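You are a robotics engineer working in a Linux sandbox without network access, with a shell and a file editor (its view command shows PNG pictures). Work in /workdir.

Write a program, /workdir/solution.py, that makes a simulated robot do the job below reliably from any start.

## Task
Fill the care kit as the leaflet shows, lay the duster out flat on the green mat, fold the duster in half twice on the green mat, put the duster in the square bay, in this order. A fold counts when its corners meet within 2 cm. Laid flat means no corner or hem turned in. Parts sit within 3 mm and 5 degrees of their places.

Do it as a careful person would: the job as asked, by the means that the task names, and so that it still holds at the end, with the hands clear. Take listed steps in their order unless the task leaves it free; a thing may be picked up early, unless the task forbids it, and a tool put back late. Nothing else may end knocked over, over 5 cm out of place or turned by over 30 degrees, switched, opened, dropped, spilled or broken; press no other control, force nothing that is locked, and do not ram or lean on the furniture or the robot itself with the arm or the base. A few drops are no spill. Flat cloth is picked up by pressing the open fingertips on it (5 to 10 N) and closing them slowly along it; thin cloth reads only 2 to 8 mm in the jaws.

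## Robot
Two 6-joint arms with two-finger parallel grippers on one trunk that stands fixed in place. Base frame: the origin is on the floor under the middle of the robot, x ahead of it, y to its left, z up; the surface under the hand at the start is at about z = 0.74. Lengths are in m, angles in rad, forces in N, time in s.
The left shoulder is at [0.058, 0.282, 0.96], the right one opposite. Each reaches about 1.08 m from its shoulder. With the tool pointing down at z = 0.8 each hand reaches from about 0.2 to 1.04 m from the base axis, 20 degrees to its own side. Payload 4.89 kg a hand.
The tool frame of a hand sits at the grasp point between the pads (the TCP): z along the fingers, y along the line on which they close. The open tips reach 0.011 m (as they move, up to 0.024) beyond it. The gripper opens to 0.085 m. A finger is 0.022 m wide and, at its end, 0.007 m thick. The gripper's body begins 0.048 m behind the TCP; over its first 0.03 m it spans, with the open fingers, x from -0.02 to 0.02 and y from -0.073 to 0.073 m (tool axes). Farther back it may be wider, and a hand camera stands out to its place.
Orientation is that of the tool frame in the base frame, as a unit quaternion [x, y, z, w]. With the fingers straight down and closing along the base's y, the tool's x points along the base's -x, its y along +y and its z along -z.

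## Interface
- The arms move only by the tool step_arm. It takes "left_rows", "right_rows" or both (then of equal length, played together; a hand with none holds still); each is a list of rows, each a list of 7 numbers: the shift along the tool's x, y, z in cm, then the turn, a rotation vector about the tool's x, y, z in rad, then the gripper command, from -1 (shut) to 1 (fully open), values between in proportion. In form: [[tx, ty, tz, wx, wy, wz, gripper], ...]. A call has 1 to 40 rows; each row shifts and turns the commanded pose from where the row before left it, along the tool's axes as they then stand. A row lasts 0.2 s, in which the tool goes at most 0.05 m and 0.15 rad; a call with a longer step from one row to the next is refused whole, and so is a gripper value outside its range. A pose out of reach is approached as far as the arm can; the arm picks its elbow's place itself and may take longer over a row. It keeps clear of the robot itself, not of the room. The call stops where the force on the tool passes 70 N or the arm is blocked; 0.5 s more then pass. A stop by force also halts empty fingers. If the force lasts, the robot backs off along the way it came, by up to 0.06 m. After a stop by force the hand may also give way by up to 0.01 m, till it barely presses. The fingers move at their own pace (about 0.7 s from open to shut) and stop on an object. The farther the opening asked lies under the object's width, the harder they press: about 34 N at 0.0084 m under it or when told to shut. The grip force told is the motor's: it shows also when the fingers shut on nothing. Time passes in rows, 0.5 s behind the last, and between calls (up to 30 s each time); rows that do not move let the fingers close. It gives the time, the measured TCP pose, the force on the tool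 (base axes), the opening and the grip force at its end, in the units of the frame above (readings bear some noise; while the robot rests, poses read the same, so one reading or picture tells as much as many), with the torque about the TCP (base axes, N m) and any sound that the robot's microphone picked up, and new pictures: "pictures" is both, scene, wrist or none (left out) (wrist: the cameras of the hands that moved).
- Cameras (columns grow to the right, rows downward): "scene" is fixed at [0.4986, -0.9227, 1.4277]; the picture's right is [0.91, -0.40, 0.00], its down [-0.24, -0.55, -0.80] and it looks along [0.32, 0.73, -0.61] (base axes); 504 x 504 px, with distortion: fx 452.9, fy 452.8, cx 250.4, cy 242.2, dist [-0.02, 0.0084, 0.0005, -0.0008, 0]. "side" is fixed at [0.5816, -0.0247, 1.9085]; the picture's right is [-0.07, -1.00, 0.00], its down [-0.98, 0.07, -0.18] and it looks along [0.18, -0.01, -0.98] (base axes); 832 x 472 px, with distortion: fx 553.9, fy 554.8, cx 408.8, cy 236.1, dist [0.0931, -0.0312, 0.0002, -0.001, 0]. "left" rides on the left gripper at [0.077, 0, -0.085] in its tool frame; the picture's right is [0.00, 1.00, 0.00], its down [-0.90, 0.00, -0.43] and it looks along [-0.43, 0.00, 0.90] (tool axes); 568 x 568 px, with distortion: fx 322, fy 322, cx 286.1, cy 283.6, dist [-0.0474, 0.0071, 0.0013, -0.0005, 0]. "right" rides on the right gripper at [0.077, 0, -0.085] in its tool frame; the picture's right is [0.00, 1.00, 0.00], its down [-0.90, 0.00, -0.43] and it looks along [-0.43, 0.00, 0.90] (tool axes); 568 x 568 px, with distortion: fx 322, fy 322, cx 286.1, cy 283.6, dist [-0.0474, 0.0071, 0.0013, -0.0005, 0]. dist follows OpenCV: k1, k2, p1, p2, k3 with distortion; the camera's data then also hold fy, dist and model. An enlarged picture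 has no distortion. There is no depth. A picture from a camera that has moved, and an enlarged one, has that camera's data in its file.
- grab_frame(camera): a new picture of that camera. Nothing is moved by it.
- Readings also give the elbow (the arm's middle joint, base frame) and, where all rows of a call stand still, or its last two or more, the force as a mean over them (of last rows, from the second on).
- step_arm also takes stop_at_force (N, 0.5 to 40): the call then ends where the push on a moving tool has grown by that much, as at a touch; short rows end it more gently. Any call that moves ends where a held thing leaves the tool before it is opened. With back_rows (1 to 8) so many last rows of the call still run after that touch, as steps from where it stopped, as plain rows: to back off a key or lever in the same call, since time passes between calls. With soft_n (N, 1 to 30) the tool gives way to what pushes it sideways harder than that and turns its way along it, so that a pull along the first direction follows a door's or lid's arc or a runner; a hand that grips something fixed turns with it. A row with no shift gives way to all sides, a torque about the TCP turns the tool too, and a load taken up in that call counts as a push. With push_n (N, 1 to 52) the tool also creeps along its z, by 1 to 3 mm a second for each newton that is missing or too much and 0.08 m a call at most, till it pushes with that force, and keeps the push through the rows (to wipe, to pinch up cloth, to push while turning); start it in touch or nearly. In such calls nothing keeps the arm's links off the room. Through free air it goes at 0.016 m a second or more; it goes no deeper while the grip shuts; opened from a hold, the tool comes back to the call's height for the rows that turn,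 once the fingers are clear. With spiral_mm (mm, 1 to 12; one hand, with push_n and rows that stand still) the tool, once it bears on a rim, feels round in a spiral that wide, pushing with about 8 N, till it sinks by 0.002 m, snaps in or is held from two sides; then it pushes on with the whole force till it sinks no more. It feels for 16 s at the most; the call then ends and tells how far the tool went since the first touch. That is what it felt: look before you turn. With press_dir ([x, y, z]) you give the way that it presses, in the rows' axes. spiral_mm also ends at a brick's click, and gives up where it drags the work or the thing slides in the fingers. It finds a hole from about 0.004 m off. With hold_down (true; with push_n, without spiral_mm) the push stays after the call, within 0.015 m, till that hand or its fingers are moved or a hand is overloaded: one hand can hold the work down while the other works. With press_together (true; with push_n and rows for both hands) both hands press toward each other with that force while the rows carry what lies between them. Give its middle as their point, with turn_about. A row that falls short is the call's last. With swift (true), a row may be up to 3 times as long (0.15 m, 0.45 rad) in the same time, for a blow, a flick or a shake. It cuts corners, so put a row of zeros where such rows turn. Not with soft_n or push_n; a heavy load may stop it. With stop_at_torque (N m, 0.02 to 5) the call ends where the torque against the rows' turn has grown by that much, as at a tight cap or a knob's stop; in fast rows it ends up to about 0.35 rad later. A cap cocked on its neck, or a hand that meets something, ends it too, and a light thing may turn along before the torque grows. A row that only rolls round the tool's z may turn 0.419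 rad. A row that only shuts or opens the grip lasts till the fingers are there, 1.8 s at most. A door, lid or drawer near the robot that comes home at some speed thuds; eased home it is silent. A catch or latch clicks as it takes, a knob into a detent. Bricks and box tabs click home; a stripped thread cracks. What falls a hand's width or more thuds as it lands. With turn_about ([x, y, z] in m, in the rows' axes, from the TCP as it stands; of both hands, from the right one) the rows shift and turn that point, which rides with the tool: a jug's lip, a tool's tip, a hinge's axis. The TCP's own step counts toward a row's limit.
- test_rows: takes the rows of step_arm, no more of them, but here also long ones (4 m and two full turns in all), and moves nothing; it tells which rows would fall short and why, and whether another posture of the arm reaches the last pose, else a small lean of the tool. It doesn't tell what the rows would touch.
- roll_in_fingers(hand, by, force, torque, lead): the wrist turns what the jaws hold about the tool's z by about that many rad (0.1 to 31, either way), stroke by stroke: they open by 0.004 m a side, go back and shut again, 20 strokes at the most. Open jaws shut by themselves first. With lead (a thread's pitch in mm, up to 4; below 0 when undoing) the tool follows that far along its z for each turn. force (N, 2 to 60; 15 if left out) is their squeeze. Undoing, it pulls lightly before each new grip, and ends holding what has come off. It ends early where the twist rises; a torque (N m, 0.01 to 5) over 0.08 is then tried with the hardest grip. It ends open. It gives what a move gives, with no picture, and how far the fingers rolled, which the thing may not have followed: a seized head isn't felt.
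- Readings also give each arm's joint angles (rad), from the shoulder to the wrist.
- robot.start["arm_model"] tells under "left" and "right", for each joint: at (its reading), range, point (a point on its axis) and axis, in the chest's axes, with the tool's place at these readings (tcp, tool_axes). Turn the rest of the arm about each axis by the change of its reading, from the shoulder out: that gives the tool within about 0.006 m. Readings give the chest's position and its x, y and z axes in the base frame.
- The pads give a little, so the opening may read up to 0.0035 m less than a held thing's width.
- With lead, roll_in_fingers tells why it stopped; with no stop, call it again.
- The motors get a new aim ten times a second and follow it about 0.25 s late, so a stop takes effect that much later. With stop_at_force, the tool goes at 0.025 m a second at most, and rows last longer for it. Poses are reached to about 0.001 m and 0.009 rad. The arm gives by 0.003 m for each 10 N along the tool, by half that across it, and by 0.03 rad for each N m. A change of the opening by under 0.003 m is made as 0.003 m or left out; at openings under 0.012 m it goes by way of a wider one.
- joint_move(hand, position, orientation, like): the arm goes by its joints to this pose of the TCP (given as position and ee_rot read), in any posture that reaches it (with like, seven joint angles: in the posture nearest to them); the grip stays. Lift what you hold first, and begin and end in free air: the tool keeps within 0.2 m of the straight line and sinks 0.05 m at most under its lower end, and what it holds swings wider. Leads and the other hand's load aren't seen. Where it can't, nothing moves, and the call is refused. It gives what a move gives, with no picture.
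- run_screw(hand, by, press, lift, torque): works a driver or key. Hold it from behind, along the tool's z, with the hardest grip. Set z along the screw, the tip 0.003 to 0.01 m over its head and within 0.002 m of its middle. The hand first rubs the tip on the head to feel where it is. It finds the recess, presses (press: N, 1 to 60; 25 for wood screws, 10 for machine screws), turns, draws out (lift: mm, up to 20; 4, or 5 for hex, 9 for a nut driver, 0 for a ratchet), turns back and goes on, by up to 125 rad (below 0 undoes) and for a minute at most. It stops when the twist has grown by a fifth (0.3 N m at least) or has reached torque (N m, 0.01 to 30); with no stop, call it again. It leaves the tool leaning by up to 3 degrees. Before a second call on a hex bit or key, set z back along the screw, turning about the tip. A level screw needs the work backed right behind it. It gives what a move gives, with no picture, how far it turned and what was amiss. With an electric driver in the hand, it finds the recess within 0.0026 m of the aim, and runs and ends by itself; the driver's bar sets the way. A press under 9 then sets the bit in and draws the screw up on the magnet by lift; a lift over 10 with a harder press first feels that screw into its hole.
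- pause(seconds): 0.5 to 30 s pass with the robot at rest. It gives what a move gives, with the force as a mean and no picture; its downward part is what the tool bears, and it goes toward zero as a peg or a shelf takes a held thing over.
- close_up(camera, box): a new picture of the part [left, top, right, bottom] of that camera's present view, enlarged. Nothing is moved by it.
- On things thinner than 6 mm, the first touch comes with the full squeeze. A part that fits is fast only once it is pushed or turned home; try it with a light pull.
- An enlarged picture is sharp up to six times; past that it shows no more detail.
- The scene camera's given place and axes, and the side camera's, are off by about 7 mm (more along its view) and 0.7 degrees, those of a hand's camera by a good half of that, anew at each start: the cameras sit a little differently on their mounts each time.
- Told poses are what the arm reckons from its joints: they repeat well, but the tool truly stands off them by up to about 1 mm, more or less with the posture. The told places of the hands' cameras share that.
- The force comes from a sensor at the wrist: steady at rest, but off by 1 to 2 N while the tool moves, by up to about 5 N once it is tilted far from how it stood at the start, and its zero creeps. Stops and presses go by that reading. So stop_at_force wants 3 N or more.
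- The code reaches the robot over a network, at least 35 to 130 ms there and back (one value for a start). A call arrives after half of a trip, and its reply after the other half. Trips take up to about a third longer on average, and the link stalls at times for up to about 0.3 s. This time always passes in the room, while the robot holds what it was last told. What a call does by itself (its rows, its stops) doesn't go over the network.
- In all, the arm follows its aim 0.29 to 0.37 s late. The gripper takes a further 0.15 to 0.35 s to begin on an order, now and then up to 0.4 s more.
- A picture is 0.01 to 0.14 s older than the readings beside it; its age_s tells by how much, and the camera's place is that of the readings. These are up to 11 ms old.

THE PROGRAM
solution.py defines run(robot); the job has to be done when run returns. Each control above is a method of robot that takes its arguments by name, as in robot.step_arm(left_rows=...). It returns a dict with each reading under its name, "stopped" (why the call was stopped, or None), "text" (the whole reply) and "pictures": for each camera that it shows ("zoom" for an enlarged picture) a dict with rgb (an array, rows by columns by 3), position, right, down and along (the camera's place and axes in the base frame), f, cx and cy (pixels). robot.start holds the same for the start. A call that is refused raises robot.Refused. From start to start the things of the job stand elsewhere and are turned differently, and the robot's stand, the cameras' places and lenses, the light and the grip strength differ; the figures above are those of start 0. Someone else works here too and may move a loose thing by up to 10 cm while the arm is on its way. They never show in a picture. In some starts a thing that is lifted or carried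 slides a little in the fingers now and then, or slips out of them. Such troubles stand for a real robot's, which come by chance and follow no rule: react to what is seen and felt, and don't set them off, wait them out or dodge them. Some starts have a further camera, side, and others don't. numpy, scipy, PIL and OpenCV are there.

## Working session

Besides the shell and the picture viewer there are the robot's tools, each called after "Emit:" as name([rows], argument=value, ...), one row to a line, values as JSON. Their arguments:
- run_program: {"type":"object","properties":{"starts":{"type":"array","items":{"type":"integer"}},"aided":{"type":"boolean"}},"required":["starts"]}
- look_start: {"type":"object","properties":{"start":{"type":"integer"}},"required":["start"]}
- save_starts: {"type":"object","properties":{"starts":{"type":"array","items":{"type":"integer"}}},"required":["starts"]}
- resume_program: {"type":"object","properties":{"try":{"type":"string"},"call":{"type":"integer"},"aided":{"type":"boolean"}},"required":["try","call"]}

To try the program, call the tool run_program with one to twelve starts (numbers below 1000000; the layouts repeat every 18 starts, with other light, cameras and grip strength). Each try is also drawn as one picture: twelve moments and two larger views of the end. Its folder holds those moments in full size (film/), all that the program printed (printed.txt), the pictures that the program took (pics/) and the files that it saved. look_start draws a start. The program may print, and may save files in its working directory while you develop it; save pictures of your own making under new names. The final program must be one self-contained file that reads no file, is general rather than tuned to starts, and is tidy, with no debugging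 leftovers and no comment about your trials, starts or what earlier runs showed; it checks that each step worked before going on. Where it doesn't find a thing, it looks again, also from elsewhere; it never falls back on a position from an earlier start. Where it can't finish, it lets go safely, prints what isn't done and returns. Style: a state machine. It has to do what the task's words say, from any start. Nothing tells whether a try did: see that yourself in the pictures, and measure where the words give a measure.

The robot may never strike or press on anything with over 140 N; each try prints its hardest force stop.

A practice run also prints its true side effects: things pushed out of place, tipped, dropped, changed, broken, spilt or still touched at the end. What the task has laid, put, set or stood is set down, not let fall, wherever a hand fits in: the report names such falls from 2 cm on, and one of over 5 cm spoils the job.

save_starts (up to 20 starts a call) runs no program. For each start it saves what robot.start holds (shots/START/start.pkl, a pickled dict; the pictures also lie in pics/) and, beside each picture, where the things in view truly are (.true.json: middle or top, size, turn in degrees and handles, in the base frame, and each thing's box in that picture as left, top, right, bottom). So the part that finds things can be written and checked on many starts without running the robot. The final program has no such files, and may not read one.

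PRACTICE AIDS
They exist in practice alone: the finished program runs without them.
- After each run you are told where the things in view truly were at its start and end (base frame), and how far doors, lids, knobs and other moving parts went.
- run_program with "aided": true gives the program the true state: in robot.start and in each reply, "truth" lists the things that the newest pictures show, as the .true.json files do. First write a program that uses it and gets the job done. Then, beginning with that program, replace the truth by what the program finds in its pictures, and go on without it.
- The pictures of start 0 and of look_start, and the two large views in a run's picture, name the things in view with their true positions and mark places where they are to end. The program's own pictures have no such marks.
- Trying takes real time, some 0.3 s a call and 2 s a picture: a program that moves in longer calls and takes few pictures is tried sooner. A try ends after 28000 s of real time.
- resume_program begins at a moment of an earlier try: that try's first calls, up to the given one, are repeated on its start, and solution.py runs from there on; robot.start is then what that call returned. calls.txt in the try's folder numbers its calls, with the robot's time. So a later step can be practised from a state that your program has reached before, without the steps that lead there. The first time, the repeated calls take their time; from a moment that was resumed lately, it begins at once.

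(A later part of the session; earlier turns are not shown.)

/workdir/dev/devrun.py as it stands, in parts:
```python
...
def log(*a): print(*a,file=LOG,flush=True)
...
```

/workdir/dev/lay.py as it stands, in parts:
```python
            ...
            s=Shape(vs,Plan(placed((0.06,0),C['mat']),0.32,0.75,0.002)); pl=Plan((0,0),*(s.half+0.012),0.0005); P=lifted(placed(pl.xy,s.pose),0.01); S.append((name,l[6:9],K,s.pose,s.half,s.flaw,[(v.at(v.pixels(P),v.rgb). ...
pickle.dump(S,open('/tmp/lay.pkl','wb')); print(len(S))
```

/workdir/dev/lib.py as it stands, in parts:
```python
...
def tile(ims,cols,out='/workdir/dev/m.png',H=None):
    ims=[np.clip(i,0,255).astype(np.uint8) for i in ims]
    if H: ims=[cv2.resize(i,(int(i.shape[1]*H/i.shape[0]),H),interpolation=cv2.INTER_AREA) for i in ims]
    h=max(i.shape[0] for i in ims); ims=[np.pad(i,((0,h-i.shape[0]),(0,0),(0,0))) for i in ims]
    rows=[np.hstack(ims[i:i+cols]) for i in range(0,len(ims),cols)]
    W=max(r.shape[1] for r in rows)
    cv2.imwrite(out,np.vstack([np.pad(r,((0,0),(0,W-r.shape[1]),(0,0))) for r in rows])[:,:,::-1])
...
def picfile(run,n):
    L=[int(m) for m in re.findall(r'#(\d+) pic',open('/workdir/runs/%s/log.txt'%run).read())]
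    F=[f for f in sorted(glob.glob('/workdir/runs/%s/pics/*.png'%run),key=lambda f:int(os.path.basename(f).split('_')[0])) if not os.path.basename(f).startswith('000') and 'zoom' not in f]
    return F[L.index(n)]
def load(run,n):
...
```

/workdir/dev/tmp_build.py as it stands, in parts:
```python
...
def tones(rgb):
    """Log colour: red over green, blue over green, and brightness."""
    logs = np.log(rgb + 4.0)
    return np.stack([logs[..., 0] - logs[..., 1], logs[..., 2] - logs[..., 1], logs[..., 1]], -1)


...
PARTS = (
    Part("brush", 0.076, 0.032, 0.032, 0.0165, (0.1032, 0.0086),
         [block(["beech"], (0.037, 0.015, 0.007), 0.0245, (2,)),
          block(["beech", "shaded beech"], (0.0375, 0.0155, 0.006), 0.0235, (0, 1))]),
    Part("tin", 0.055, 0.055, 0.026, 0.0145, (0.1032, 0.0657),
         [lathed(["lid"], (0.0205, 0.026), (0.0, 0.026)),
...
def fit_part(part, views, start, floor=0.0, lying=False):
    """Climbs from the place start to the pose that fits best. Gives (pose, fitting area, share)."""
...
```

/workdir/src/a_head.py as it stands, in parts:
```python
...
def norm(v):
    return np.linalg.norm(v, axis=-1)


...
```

```bash
cd /workdir; cat src/c_parts.py; grep -nE "^(inspect|find_part|stage|insert|stand|carry|grasp|seat)" runs/076_start135/log.txt | sed -n 1,60p | cut -c1-130 | grep -n -i -A14 "slicker" | head -50; for s in 141 136; do grep -E "^SHAPE" runs/076_start$s/log.txt | tail -1 | cut -c1-100; grep -E "feed_into|pack" runs/076_start$s/log.txt | tail -22 | cut -c1-150 | grep " w[0-9]\.\|w1[0-9]"; done
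python3 - <<'E'
exec(open('/workdir/dev/lib.py').read())
ims=[]
def last(run,k):
    L=[int(m) for m in re.findall(r'#(\d+) pic',open('/workdir/runs/%s/log.txt'%run).read())]; return [cv2.imread(picfile(run,n))[:,:,::-1] for n in L[k]] if isinstance(k,slice) else None
ims+=last('076_start135',slice(-4,-2))
for s,ns in ((141,(5,7,8,9,10,11)),(136,(18,19,21,22)),(142,(11,14,26,31))):
    ims+=[cv2.imread('/workdir/runs/076_start%d/s%02d.png'%(s,n))[:,:,::-1] for n in ns]
ims+=last('076_start141',slice(-5,-1))+last('076_start136',slice(-5,-1))
tile(ims,5,H=340)
E
```

```text
# ---------------------------------------------------------------- the parts of the kit

# Colours as limits (weights, low, high) on a pixel's tone less the bench's tone.
PAINTS = {
    "beech": ((RED + 0.25 * BLUE + 0.05 * LIGHT, 0.032, 0.13), (BLUE, -0.22, 0.14), (LIGHT, -0.7, 0.6)),
    "shaded beech": ((RED, 0.02, 0.18), (BLUE, -0.28, -0.09), (LIGHT, -1.4, -0.3)),
    "lid": ((RED, -1.6, -0.33), (BLUE - 0.2 * RED, 0.24, 0.36)),
    "steel": ((RED, -0.36, -0.14), (BLUE, 0.26, 0.52), (LIGHT, -0.45, 1.2)),
    "amber": ((RED, 0.2, 0.6), (BLUE, -0.9, -0.1), (LIGHT, -1.4, -0.15)),
    "black": ((RED, -0.28, -0.05), (BLUE, 0.22, 0.52), (LIGHT, -2.2, -0.65)),
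    "felt": ((RED, -0.18, -0.04), (BLUE, 0.06, 0.3), (LIGHT, -0.9, 0.5)),
    "rosewood": ((RED + 0.3 * BLUE, 0.09, 0.55), (BLUE, -0.14, 0.42), (LIGHT, -1.8, -0.55)),
}


def likeness(view, paint):
    """For each pixel, from 0 to 1, how much of it shows the paint."""
    if paint not in view.likeness:
        within = [(view.tone @ weights > low) & (view.tone @ weights < high)
                  for weights, low, high in PAINTS[paint]]
        view.likeness[paint] = cv2.GaussianBlur(np.all(within, 0).astype(np.float32), (0, 0), 0.8)
    return view.likeness[paint]


def lathed(paints, *profile):
    """Surface samples of a turned shape, its profile given as (radius, height) from below."""
    points, facets = [], []
    for a, b in zip(np.array(profile[:-1]), np.array(profile[1:])):
        count = int(np.ceil(norm(b - a) / 0.0025))
        for share in (np.arange(count) + 0.5) / count:
            radius, height = a + share * (b - a)
            around = ring(int(radius * 2000) + 6)
            slope = (b - a) * 2 * np.pi * radius / count / len(around)
            points.append(np.column_stack([radius * around, np.full(len(around), height)]))
            facets.append(np.column_stack([slope[1] * around, np.full(len(around), -slope[0])]))
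    return paints, np.concatenate(points), np.concatenate(facets)


def block(paints, half, height, faces):
    """Surface samples of a box whose middle is so high: of its faces across the given axes."""
    points, facets = [], []
    for axis in faces:
        counts = np.where(np.arange(3) == axis, 1, np.ceil(np.divide(half, 0.00125))).astype(int)
        grid = (np.indices(counts).reshape(3, -1).T + 0.5) / counts * 2 - 1
        for normal in (np.eye(3)[axis], -np.eye(3)[axis])[:1 + (axis < 2)]:
            points.append((grid + normal) * half + height * UP)
            facets.append(np.tile(normal * 4 * np.prod(half) / half[axis] / len(grid), (len(grid), 1)))
    return paints, np.concatenate(points), np.concatenate(facets)


class Part:
    """Size, grasp height of the fingertips, pocket (in the tray's frame) and looks of a part."""

    def __init__(self, name, length, width, height, tips, pocket, skin, grooved=False):
        self.name, self.length, self.width, self.height = name, length, width, height
        self.tips, self.pocket, self.skin, self.grooved = tips, np.array(pocket), skin, grooved
        self.round = length == width
        self.postures = (False, True) if height > length else (False,)

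    def toppled(self):
        """The measures of the part when it lies on its side."""
        return Part(self.name, self.height, self.width, self.width, self.width / 2 - 0.006, self.pocket, [])


PARTS = (
    Part("brush", 0.076, 0.032, 0.032, 0.0165, (0.1032, 0.0086),
         [block(["beech"], (0.037, 0.015, 0.007), 0.0245, (2,)),
          block(["beech", "shaded beech"], (0.0375, 0.0155, 0.006), 0.0235, (0, 1))]),
    Part("tin", 0.055, 0.055, 0.026, 0.0145, (0.1032, 0.0657),
         [lathed(["lid"], (0.0205, 0.026), (0.0, 0.026)),
          lathed(["steel"], (0.0275, 0.022), (0.0265, 0.0255), (0.0245, 0.026))]),
    Part("slicker", 0.024, 0.024, 0.062, 0.019, (0.1032, -0.0794),
         [lathed(["rosewood"], (0.0, 0.0), (0.012, 0.0), (0.012, 0.058), (0.009, 0.062), (0.0, 0.062))], grooved=True),
    Part("bottle", 0.034, 0.034, 0.078, 0.019, (0.1032, -0.0375),
         [lathed(["amber"], (0.0, 0.0), (0.017, 0.0), (0.017, 0.01)),
          lathed(["amber"], (0.017, 0.048), (0.017, 0.052), (0.011, 0.06)),
          lathed(["black"], (0.0105, 0.061), (0.0105, 0.078), (0.0, 0.078))]),
)


def match_part(part, views, poses, floor, lying):
    """For each pose (x, y, yaw): the area in pixels that fits the part's looks, and the whole area."""
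    fitting, whole = np.zeros((2, len(poses)))
    turns = Rot.from_euler("z", poses[:, 2:]) * Rot.from_euler("y", np.pi / 2 * lying)
    turns = turns.as_matrix().transpose(0, 2, 1)
    middles = lifted(poses, floor + (part.width if lying else part.height) / 2)[:, None]
    for paints, points, facets in part.skin:
        points, facets = middles + (points - part.height / 2 * UP) @ turns, facets @ turns
        for view in views:
            rays = view.place - points
            area = np.maximum(np.sum(facets * rays, -1), 0) / norm(rays) ** 3 * view.focal[0] ** 2
            area *= view.sees(points) & (points[..., 2] > BENCH_Z + INSERT_HEIGHT * (floor > 0))
            uv = view.pixels(points)
            fitting += np.sum(area * np.max([view.at(uv, likeness(view, p)) for p in paints], 0), -1)
            whole += area.sum(-1)
    return fitting, whole


def fit_part(part, views, start, floor=0.0, lying=False):
    """Climbs from the place start to the pose that fits best. Gives (pose, fitting area, share)."""
    turnable = lying or not part.round
    poses = np.array([[*start, yaw] for yaw in np.arange(0, 2 * np.pi, 0.4 if turnable else 7)])
    moves = np.vstack([np.zeros(3), np.pad(ring(6), ((0, 0), (0, 1)))] + [(0, 0, 25), (0, 0, -25)] * turnable)
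    step = 0.008
    for count in range(40):
        fitting, whole = match_part(part, views, poses, floor, lying)
        best = np.argmax(2 * fitting - whole)
        pose, area, share = poses[best], fitting[best], fitting[best] / (whole[best] + 1e-9)
        if count and best == 0:
            step /= 2
        if step < 0.0002:
            break
        poses = pose + step * moves
    return pose, area, share


def spot_part(part, view, region):
    """Rough places, best first, where the picture shows the part's main paint within the plan region."""
    points = lifted(region.xy, part.height * 0.8)
    paint = part.skin[0][0][0]
    votes = view.at(view.pixels(points), likeness(view, paint)) * view.sees(points)
    votes = ndimage.gaussian_filter(votes, 0.3 * part.width / region.cell, mode="constant")
    peaks = (votes == ndimage.maximum_filter(votes, int(0.05 / region.cell))) & (votes > 0.2)
    return region.xy[peaks][np.argsort(-votes[peaks])][:4]


def grooves_ahead(part, view, pose, floor):
    """Whether the upper, grooved half of a lying part is the one that its yaw points to."""
    along, aside = np.meshgrid(np.linspace(-0.42, 0.42, 104) * part.height, np.linspace(-0.35, 0.35, 9) * part.width)
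    points = lifted(placed(np.stack([along, aside], -1), pose), floor + 0.9 * part.width)
    back, ahead = np.split(np.abs(np.gradient(view.tones_at(points) @ LIGHT, axis=1)).mean(0), 2)
    return ahead.sum() > back.sum()
31:163:inspect(slicker,[0.7524, 0.2532, 0.0],V) -> ([0.7528, 0.253, 0.0],0,False)
32-164:find_part() -> stage_part
33-169:grasp(left,[0.7528, 0.253, 0.0],0,-1.309,0.024) -> True
34-172:carry(left,0,[0.7001, -0.0026]) -> True
35-175:stage_part() -> find_part
36:181:inspect(slicker,[0.6997, -0.0051, 0.0],V) -> ([0.6991, -0.0044, 0.0],0,False)
37-182:find_part() -> insert_part
38-190:grasp(right,[0.6991, -0.0044, 0.0],0,-0.01193,0.024) -> True
39-195:grasp(right,[0.6993, -0.0048, 0.8344],0,1.559,0.024) -> True
40-198:carry(right,0,[0.8809, -0.3536],R) -> False
41-199:insert_part() -> find_part
42:209:inspect(slicker,[0.8374, -0.315, 3.0],V) -> ([0.8367, -0.3154, -0.1375],0.005,True)
43-210:find_part() -> stage_part
44-214:grasp(right,[0.8367, -0.3154, -0.1375],0.005,-0.1375,0.024) -> False
45-215:stage_part() -> find_part
46:222:inspect(slicker,[0.8421, -0.3168, 6.1125],V) -> ([0.8359, -0.3153, 6.125],0.005,True)
47-223:find_part() -> stage_part
48-227:grasp(right,[0.8359, -0.3153, 6.125],0.005,-0.1582,0.024) -> True
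49-229:carry(right,0.005,[0.7001, -0.0026]) -> True
50-232:stage_part() -> find_part
51:237:inspect(slicker,[0.6836, -0.0031, 0.0],V) -> ([0.6848, -0.0031, 0.0],0,False)
52-238:find_part() -> insert_part
53-247:grasp(right,[0.6848, -0.0031, 0.0],0,-0.01225,0.024) -> False
54-248:insert_part() -> find_part
55:253:inspect(slicker,[0.6816, -0.0048, 0.0],V) -> ([0.6839, -0.0051, 0.0],0,False)
56-254:find_part() -> insert_part
57-263:grasp(right,[0.6839, -0.0051, 0.0],0,-0.01161,0.024) -> False
58-264:insert_part() -> find_part
59:269:inspect(slicker,[0.6819, -0.0073, 0.0],V) -> ([0.6818, -0.0071, 0.0],0,False)
60-270:find_part() -> insert_part
SHAPE 11 c area 0.242 open None top None box [0.7386, -0.4261, -0.0376] [146.0, 146.0] flaw 2 cuts [
   #368 t=901/2017 follow<feed_into_jaws<fold_again  r[0.5411, -0.0801, 0.7442] F[2.0, 1.8, 3.1] w2.3 
   #396 t=980/2345 feed_into_jaws<pack  r[0.5493, -0.0807, 0.7453] F[2.7, 1.9, 3.5] w12.2 
   #397 t=982/2367 feed_into_jaws<pack  r[0.5494, -0.0808, 0.7451] F[2.7, 1.9, 3.7] w3.4 
   #398 t=984/2378 follow<feed_into_jaws<pack  r[0.5413, -0.0801, 0.7446] F[2.6, 2.3, 2.2] w3.4 
   #400 t=998/2478 follow<pack  r[0.7393, -0.475, 0.7836] F[0.2, 1.4, 1.9] w3.4 
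   #401 t=999/2490 loosen<slip_off<pack  r[0.7392, -0.475, 0.7836] F[0.1, 1.4, 1.8] w15.6 
SHAPE 22 c area 0.245 open None top None box [0.738, -0.423, 0.0374] [146.0, 148.0] flaw 3 cuts [2, 
   #494 t=1176/4051 follow<feed_into_jaws<fold_again  r[0.5425, -0.0787, 0.7441] F[-1.7, 6.2, -6.3] w2.9 
   #522 t=1252/4538 feed_into_jaws<pack  r[0.5503, -0.0786, 0.7457] F[-2.0, 6.7, -6.5] w11.6 
   #523 t=1254/4568 feed_into_jaws<pack  r[0.5503, -0.0787, 0.7456] F[-2.1, 6.4, -6.1] w3.5 
   #524 t=1256/4583 follow<feed_into_jaws<pack  r[0.5415, -0.0786, 0.7438] F[-1.6, 6.7, -5.7] w4.1 
   #526 t=1270/4837 follow<pack  r[0.7393, -0.4742, 0.7825] F[2.0, 2.0, -1.3] w3.5 
   #527 t=1271/4848 loosen<slip_off<pack  r[0.7393, -0.4741, 0.7825] F[1.6, 1.7, -1.3] w15.7 
```

View /workdir/dev/m.png

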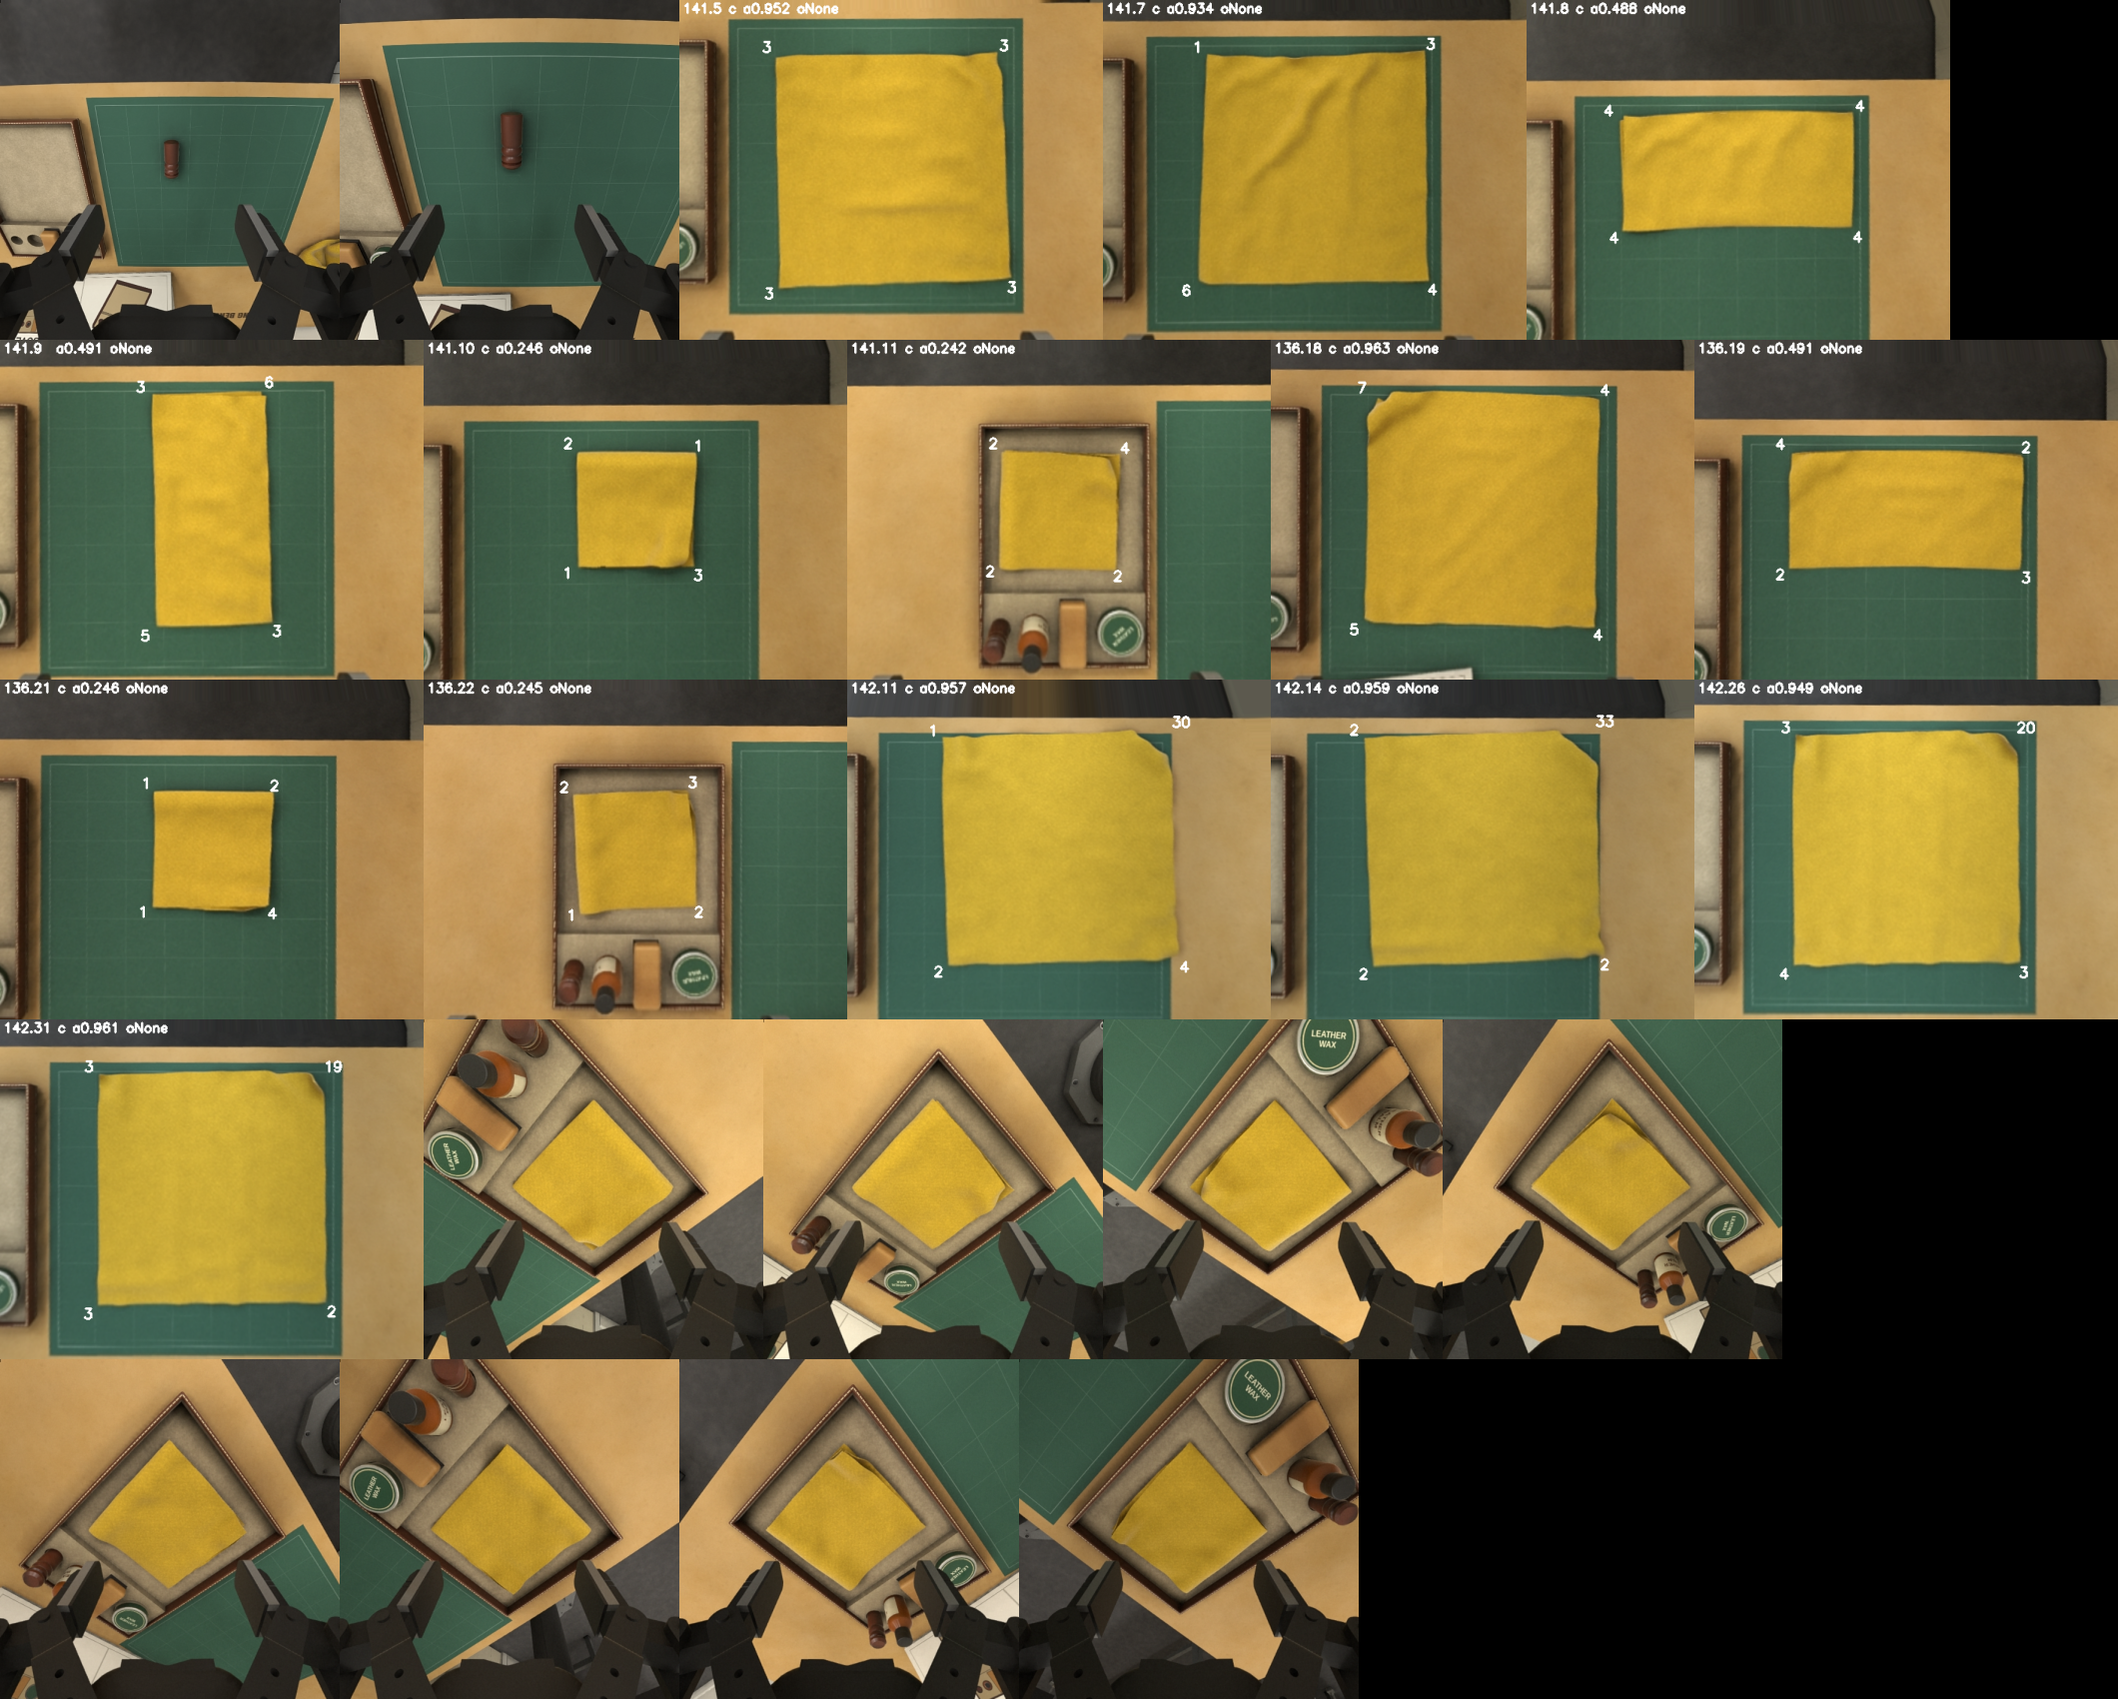

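```bash
cd /workdir; cat > dev/post.py <<'E'
exec(open('/workdir/dev/lib.py').read())
P={p.name:p for p in PARTS}
for d in sorted(glob.glob('/workdir/runs/076_*')):
    L=open(d+'/log.txt').read().split('\n'); name=d.split('/')[-1]; c=0
    for i,l in enumerate(L):
        m=re.match(r'inspect\((slicker|bottle),(\[.*?\]),V\) -> \((\[.*?\]),([\d.]+),(\w+)',l)
        if m:
            c+=1
            if c>8: break
            ns=[int(x) for x in re.findall(r'#(\d+) pic','\n'.join(L[:i]))]; fl=float(m.group(4)); k=3 if fl else 2
            vs=[load(name,n) for n in ns[-k:]]; xy=ast.literal_eval(m.group(2))[:2]; o=[]
            for ly in (False,True):
                pose,a,s=fit_part(P[m.group(1)],vs,xy,fl,ly); o.append((a,s,a*(2-1/s)))
            print(name[-3:],m.group(1),m.group(5),'stand a%.0f s%.2f g%.0f | lying a%.0f s%.2f g%.0f'%(*o[0],*o[1]))
E
python3 dev/post.py > /tmp/post.txt 2>&1 &
cp /tmp/lay.pkl /tmp/lay_old.pkl; sed -i 's#/tmp/lay.pkl#/tmp/lay_new.pkl#' dev/lay.py; python3 dev/lay.py 076; wait; cat /tmp/post.txt
cat > dev/lay5.py <<'E'
exec(open('/workdir/dev/lib.py').read())
S=pickle.load(open('/tmp/lay_old.pkl','rb'))+pickle.load(open('/tmp/lay_new.pkl','rb')); ims=[]
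for name,kind,K,pose,half,flaw,vs in S:
    if kind=='str': continue
    out=[]
    for c in ((1,1),(1,-1),(-1,1),(-1,-1)):
        c=np.array(c); v=min(vs[-4:],key=lambda v:norm(v[2]-c*half)); im=v[0][::int(-c[0]),::int(-c[1])][:200,:200]
        T=tones(cv2.GaussianBlur(im.astype(np.float32),(0,0),1.0)); L=T[...,2]; u,w=(np.indices(L.shape)*0.5-12)
        reg=(u>11)&(w>11)&(u+w<75); A=np.c_[u[reg],w[reg],np.ones(reg.sum())]; Ls=ndimage.gaussian_filter(L,2)[reg]
        r=(Ls-A@np.linalg.lstsq(A,Ls,rcond=None)[0]).std()
        diag=np.array([np.median(L[(np.abs(u+w-s)<0.6)&(np.minimum(u,w)>0.22*s)]) for s in np.arange(12,60,1.0)])
        g=np.abs(ndimage.gaussian_filter1d(diag,1.5,order=1))[6:].max()
        out.append((r*1000,g*1000,im))
    D=1000*norm(K[:,None]-K).max() if len(K) else 0
    b=max(out,key=lambda o:o[0]+o[1]); im=b[2].copy()
    cv2.putText(im,'%s %s D%.0f r%.0f g%.0f'%(name.split('start')[1],kind,D,max(o[0] for o in out),max(o[1] for o in out)),(2,190),0,0.48,(255,255,255),1); ims.append(im)
tile(ims,10)
E
python3 dev/lay5.py
```

```text
32
132 slicker False stand a2448 s0.87 g2070 | lying a2101 s0.51 g58
132 slicker False stand a2793 s0.82 g2183 | lying a2648 s0.54 g413
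132 bottle False stand a3131 s0.71 g1838 | lying a1539 s0.48 g-154
132 bottle False stand a3651 s0.69 g2039 | lying a1838 s0.48 g-176
133 slicker False stand a2583 s0.84 g2093 | lying a2256 s0.48 g-153
133 slicker False stand a2796 s0.85 g2312 | lying a2635 s0.55 g471
133 bottle False stand a3577 s0.71 g2149 | lying a1075 s0.29 g-1576
133 bottle False stand a3724 s0.73 g2358 | lying a1055 s0.27 g-1770
134 slicker False stand a2317 s0.91 g2086 | lying a2112 s0.51 g82
134 slicker False stand a2705 s0.82 g2122 | lying a2553 s0.55 g473
134 bottle False stand a3049 s0.73 g1926 | lying a919 s0.28 g-1471
134 bottle False stand a3531 s0.74 g2310 | lying a1521 s0.43 g-517
134 bottle False stand a3589 s0.72 g2204 | lying a1712 s0.47 g-214
135 slicker False stand a2308 s0.85 g1911 | lying a2036 s0.51 g108
135 slicker False stand a2695 s0.83 g2154 | lying a2536 s0.55 g451
135 slicker True stand a3624 s0.67 g1799 | lying a6227 s0.73 g3878
135 slicker True stand a3654 s0.67 g1848 | lying a6165 s0.73 g3830
135 slicker False stand a2642 s0.81 g2025 | lying a3878 s0.81 g2971
135 slicker False stand a2686 s0.82 g2094 | lying a3854 s0.81 g2942
135 slicker False stand a2635 s0.81 g2007 | lying a3759 s0.79 g2771
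135 slicker False stand a2667 s0.81 g2051 | lying a3788 s0.80 g2837
136 slicker False stand a2391 s0.86 g1999 | lying a2179 s0.49 g-97
136 slicker False stand a2751 s0.86 g2313 | lying a2591 s0.56 g534
136 bottle False stand a2761 s0.68 g1474 | lying a1322 s0.42 g-480
136 bottle False stand a3581 s0.73 g2246 | lying a1728 s0.47 g-189
137 slicker False stand a2241 s0.84 g1819 | lying a2026 s0.47 g-253
137 slicker False stand a2876 s0.90 g2572 | lying a2682 s0.57 g622
137 bottle False stand a3216 s0.73 g2011 | lying a1508 s0.46 g-248
137 bottle False stand a3855 s0.77 g2736 | lying a1137 s0.30 g-1564
138 slicker False stand a2498 s0.88 g2151 | lying a2326 s0.54 g319
138 slicker False stand a2710 s0.84 g2198 | lying a2535 s0.54 g393
138 bottle False stand a3119 s0.70 g1753 | lying a1487 s0.45 g-324
138 bottle False stand a3728 s0.75 g2497 | lying a1705 s0.46 g-270
139 slicker False stand a2481 s0.89 g2159 | lying a2318 s0.56 g516
139 slicker False stand a2918 s0.86 g2450 | lying a2720 s0.55 g505
139 bottle False stand a3132 s0.72 g1900 | lying a982 s0.28 g-1494
139 bottle False stand a3852 s0.73 g2438 | lying a1884 s0.49 g-101
139 bottle False stand a3904 s0.74 g2540 | lying a1880 s0.49 g-106
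139 bottle False stand a3880 s0.74 g2497 | lying a1862 s0.48 g-136
140 slicker False stand a2461 s0.91 g2231 | lying a2193 s0.50 g32
140 slicker False stand a2624 s0.85 g2149 | lying a2482 s0.55 g414
140 bottle False stand a3187 s0.72 g1970 | lying a1454 s0.46 g-265
140 bottle False stand a3458 s0.72 g2139 | lying a1720 s0.48 g-118
141 slicker False stand a2455 s0.86 g2043 | lying a2053 s0.46 g-339
141 slicker False stand a2570 s0.77 g1809 | lying a2400 s0.50 g-44
141 bottle False stand a3384 s0.71 g2031 | lying a1011 s0.27 g-1659
141 bottle False stand a3776 s0.73 g2368 | lying a1847 s0.48 g-120
141 bottle False stand a3746 s0.72 g2310 | lying a1816 s0.48 g-175
142 slicker False stand a2454 s0.91 g2215 | lying a2302 s0.60 g747
142 slicker False stand a2945 s0.82 g2316 | lying a2777 s0.56 g557
142 bottle False stand a2844 s0.71 g1659 | lying a1274 s0.44 g-345
142 bottle False stand a3848 s0.71 g2258 | lying a1838 s0.47 g-242
143 slicker False stand a2392 s0.89 g2091 | lying a2216 s0.51 g112
143 slicker False stand a2859 s0.83 g2278 | lying a2672 s0.55 g482
143 bottle False stand a2833 s0.72 g1754 | lying a1299 s0.43 g-456
143 bottle False stand a3593 s0.71 g2115 | lying a1663 s0.45 g-359
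143 bottle False stand a3542 s0.70 g2022 | lying a1639 s0.45 g-394
143 bottle False stand a3550 s0.70 g2032 | lying a1623 s0.44 g-432
143 bottle False stand a4054 s0.77 g2834 | lying a1834 s0.48 g-176
```

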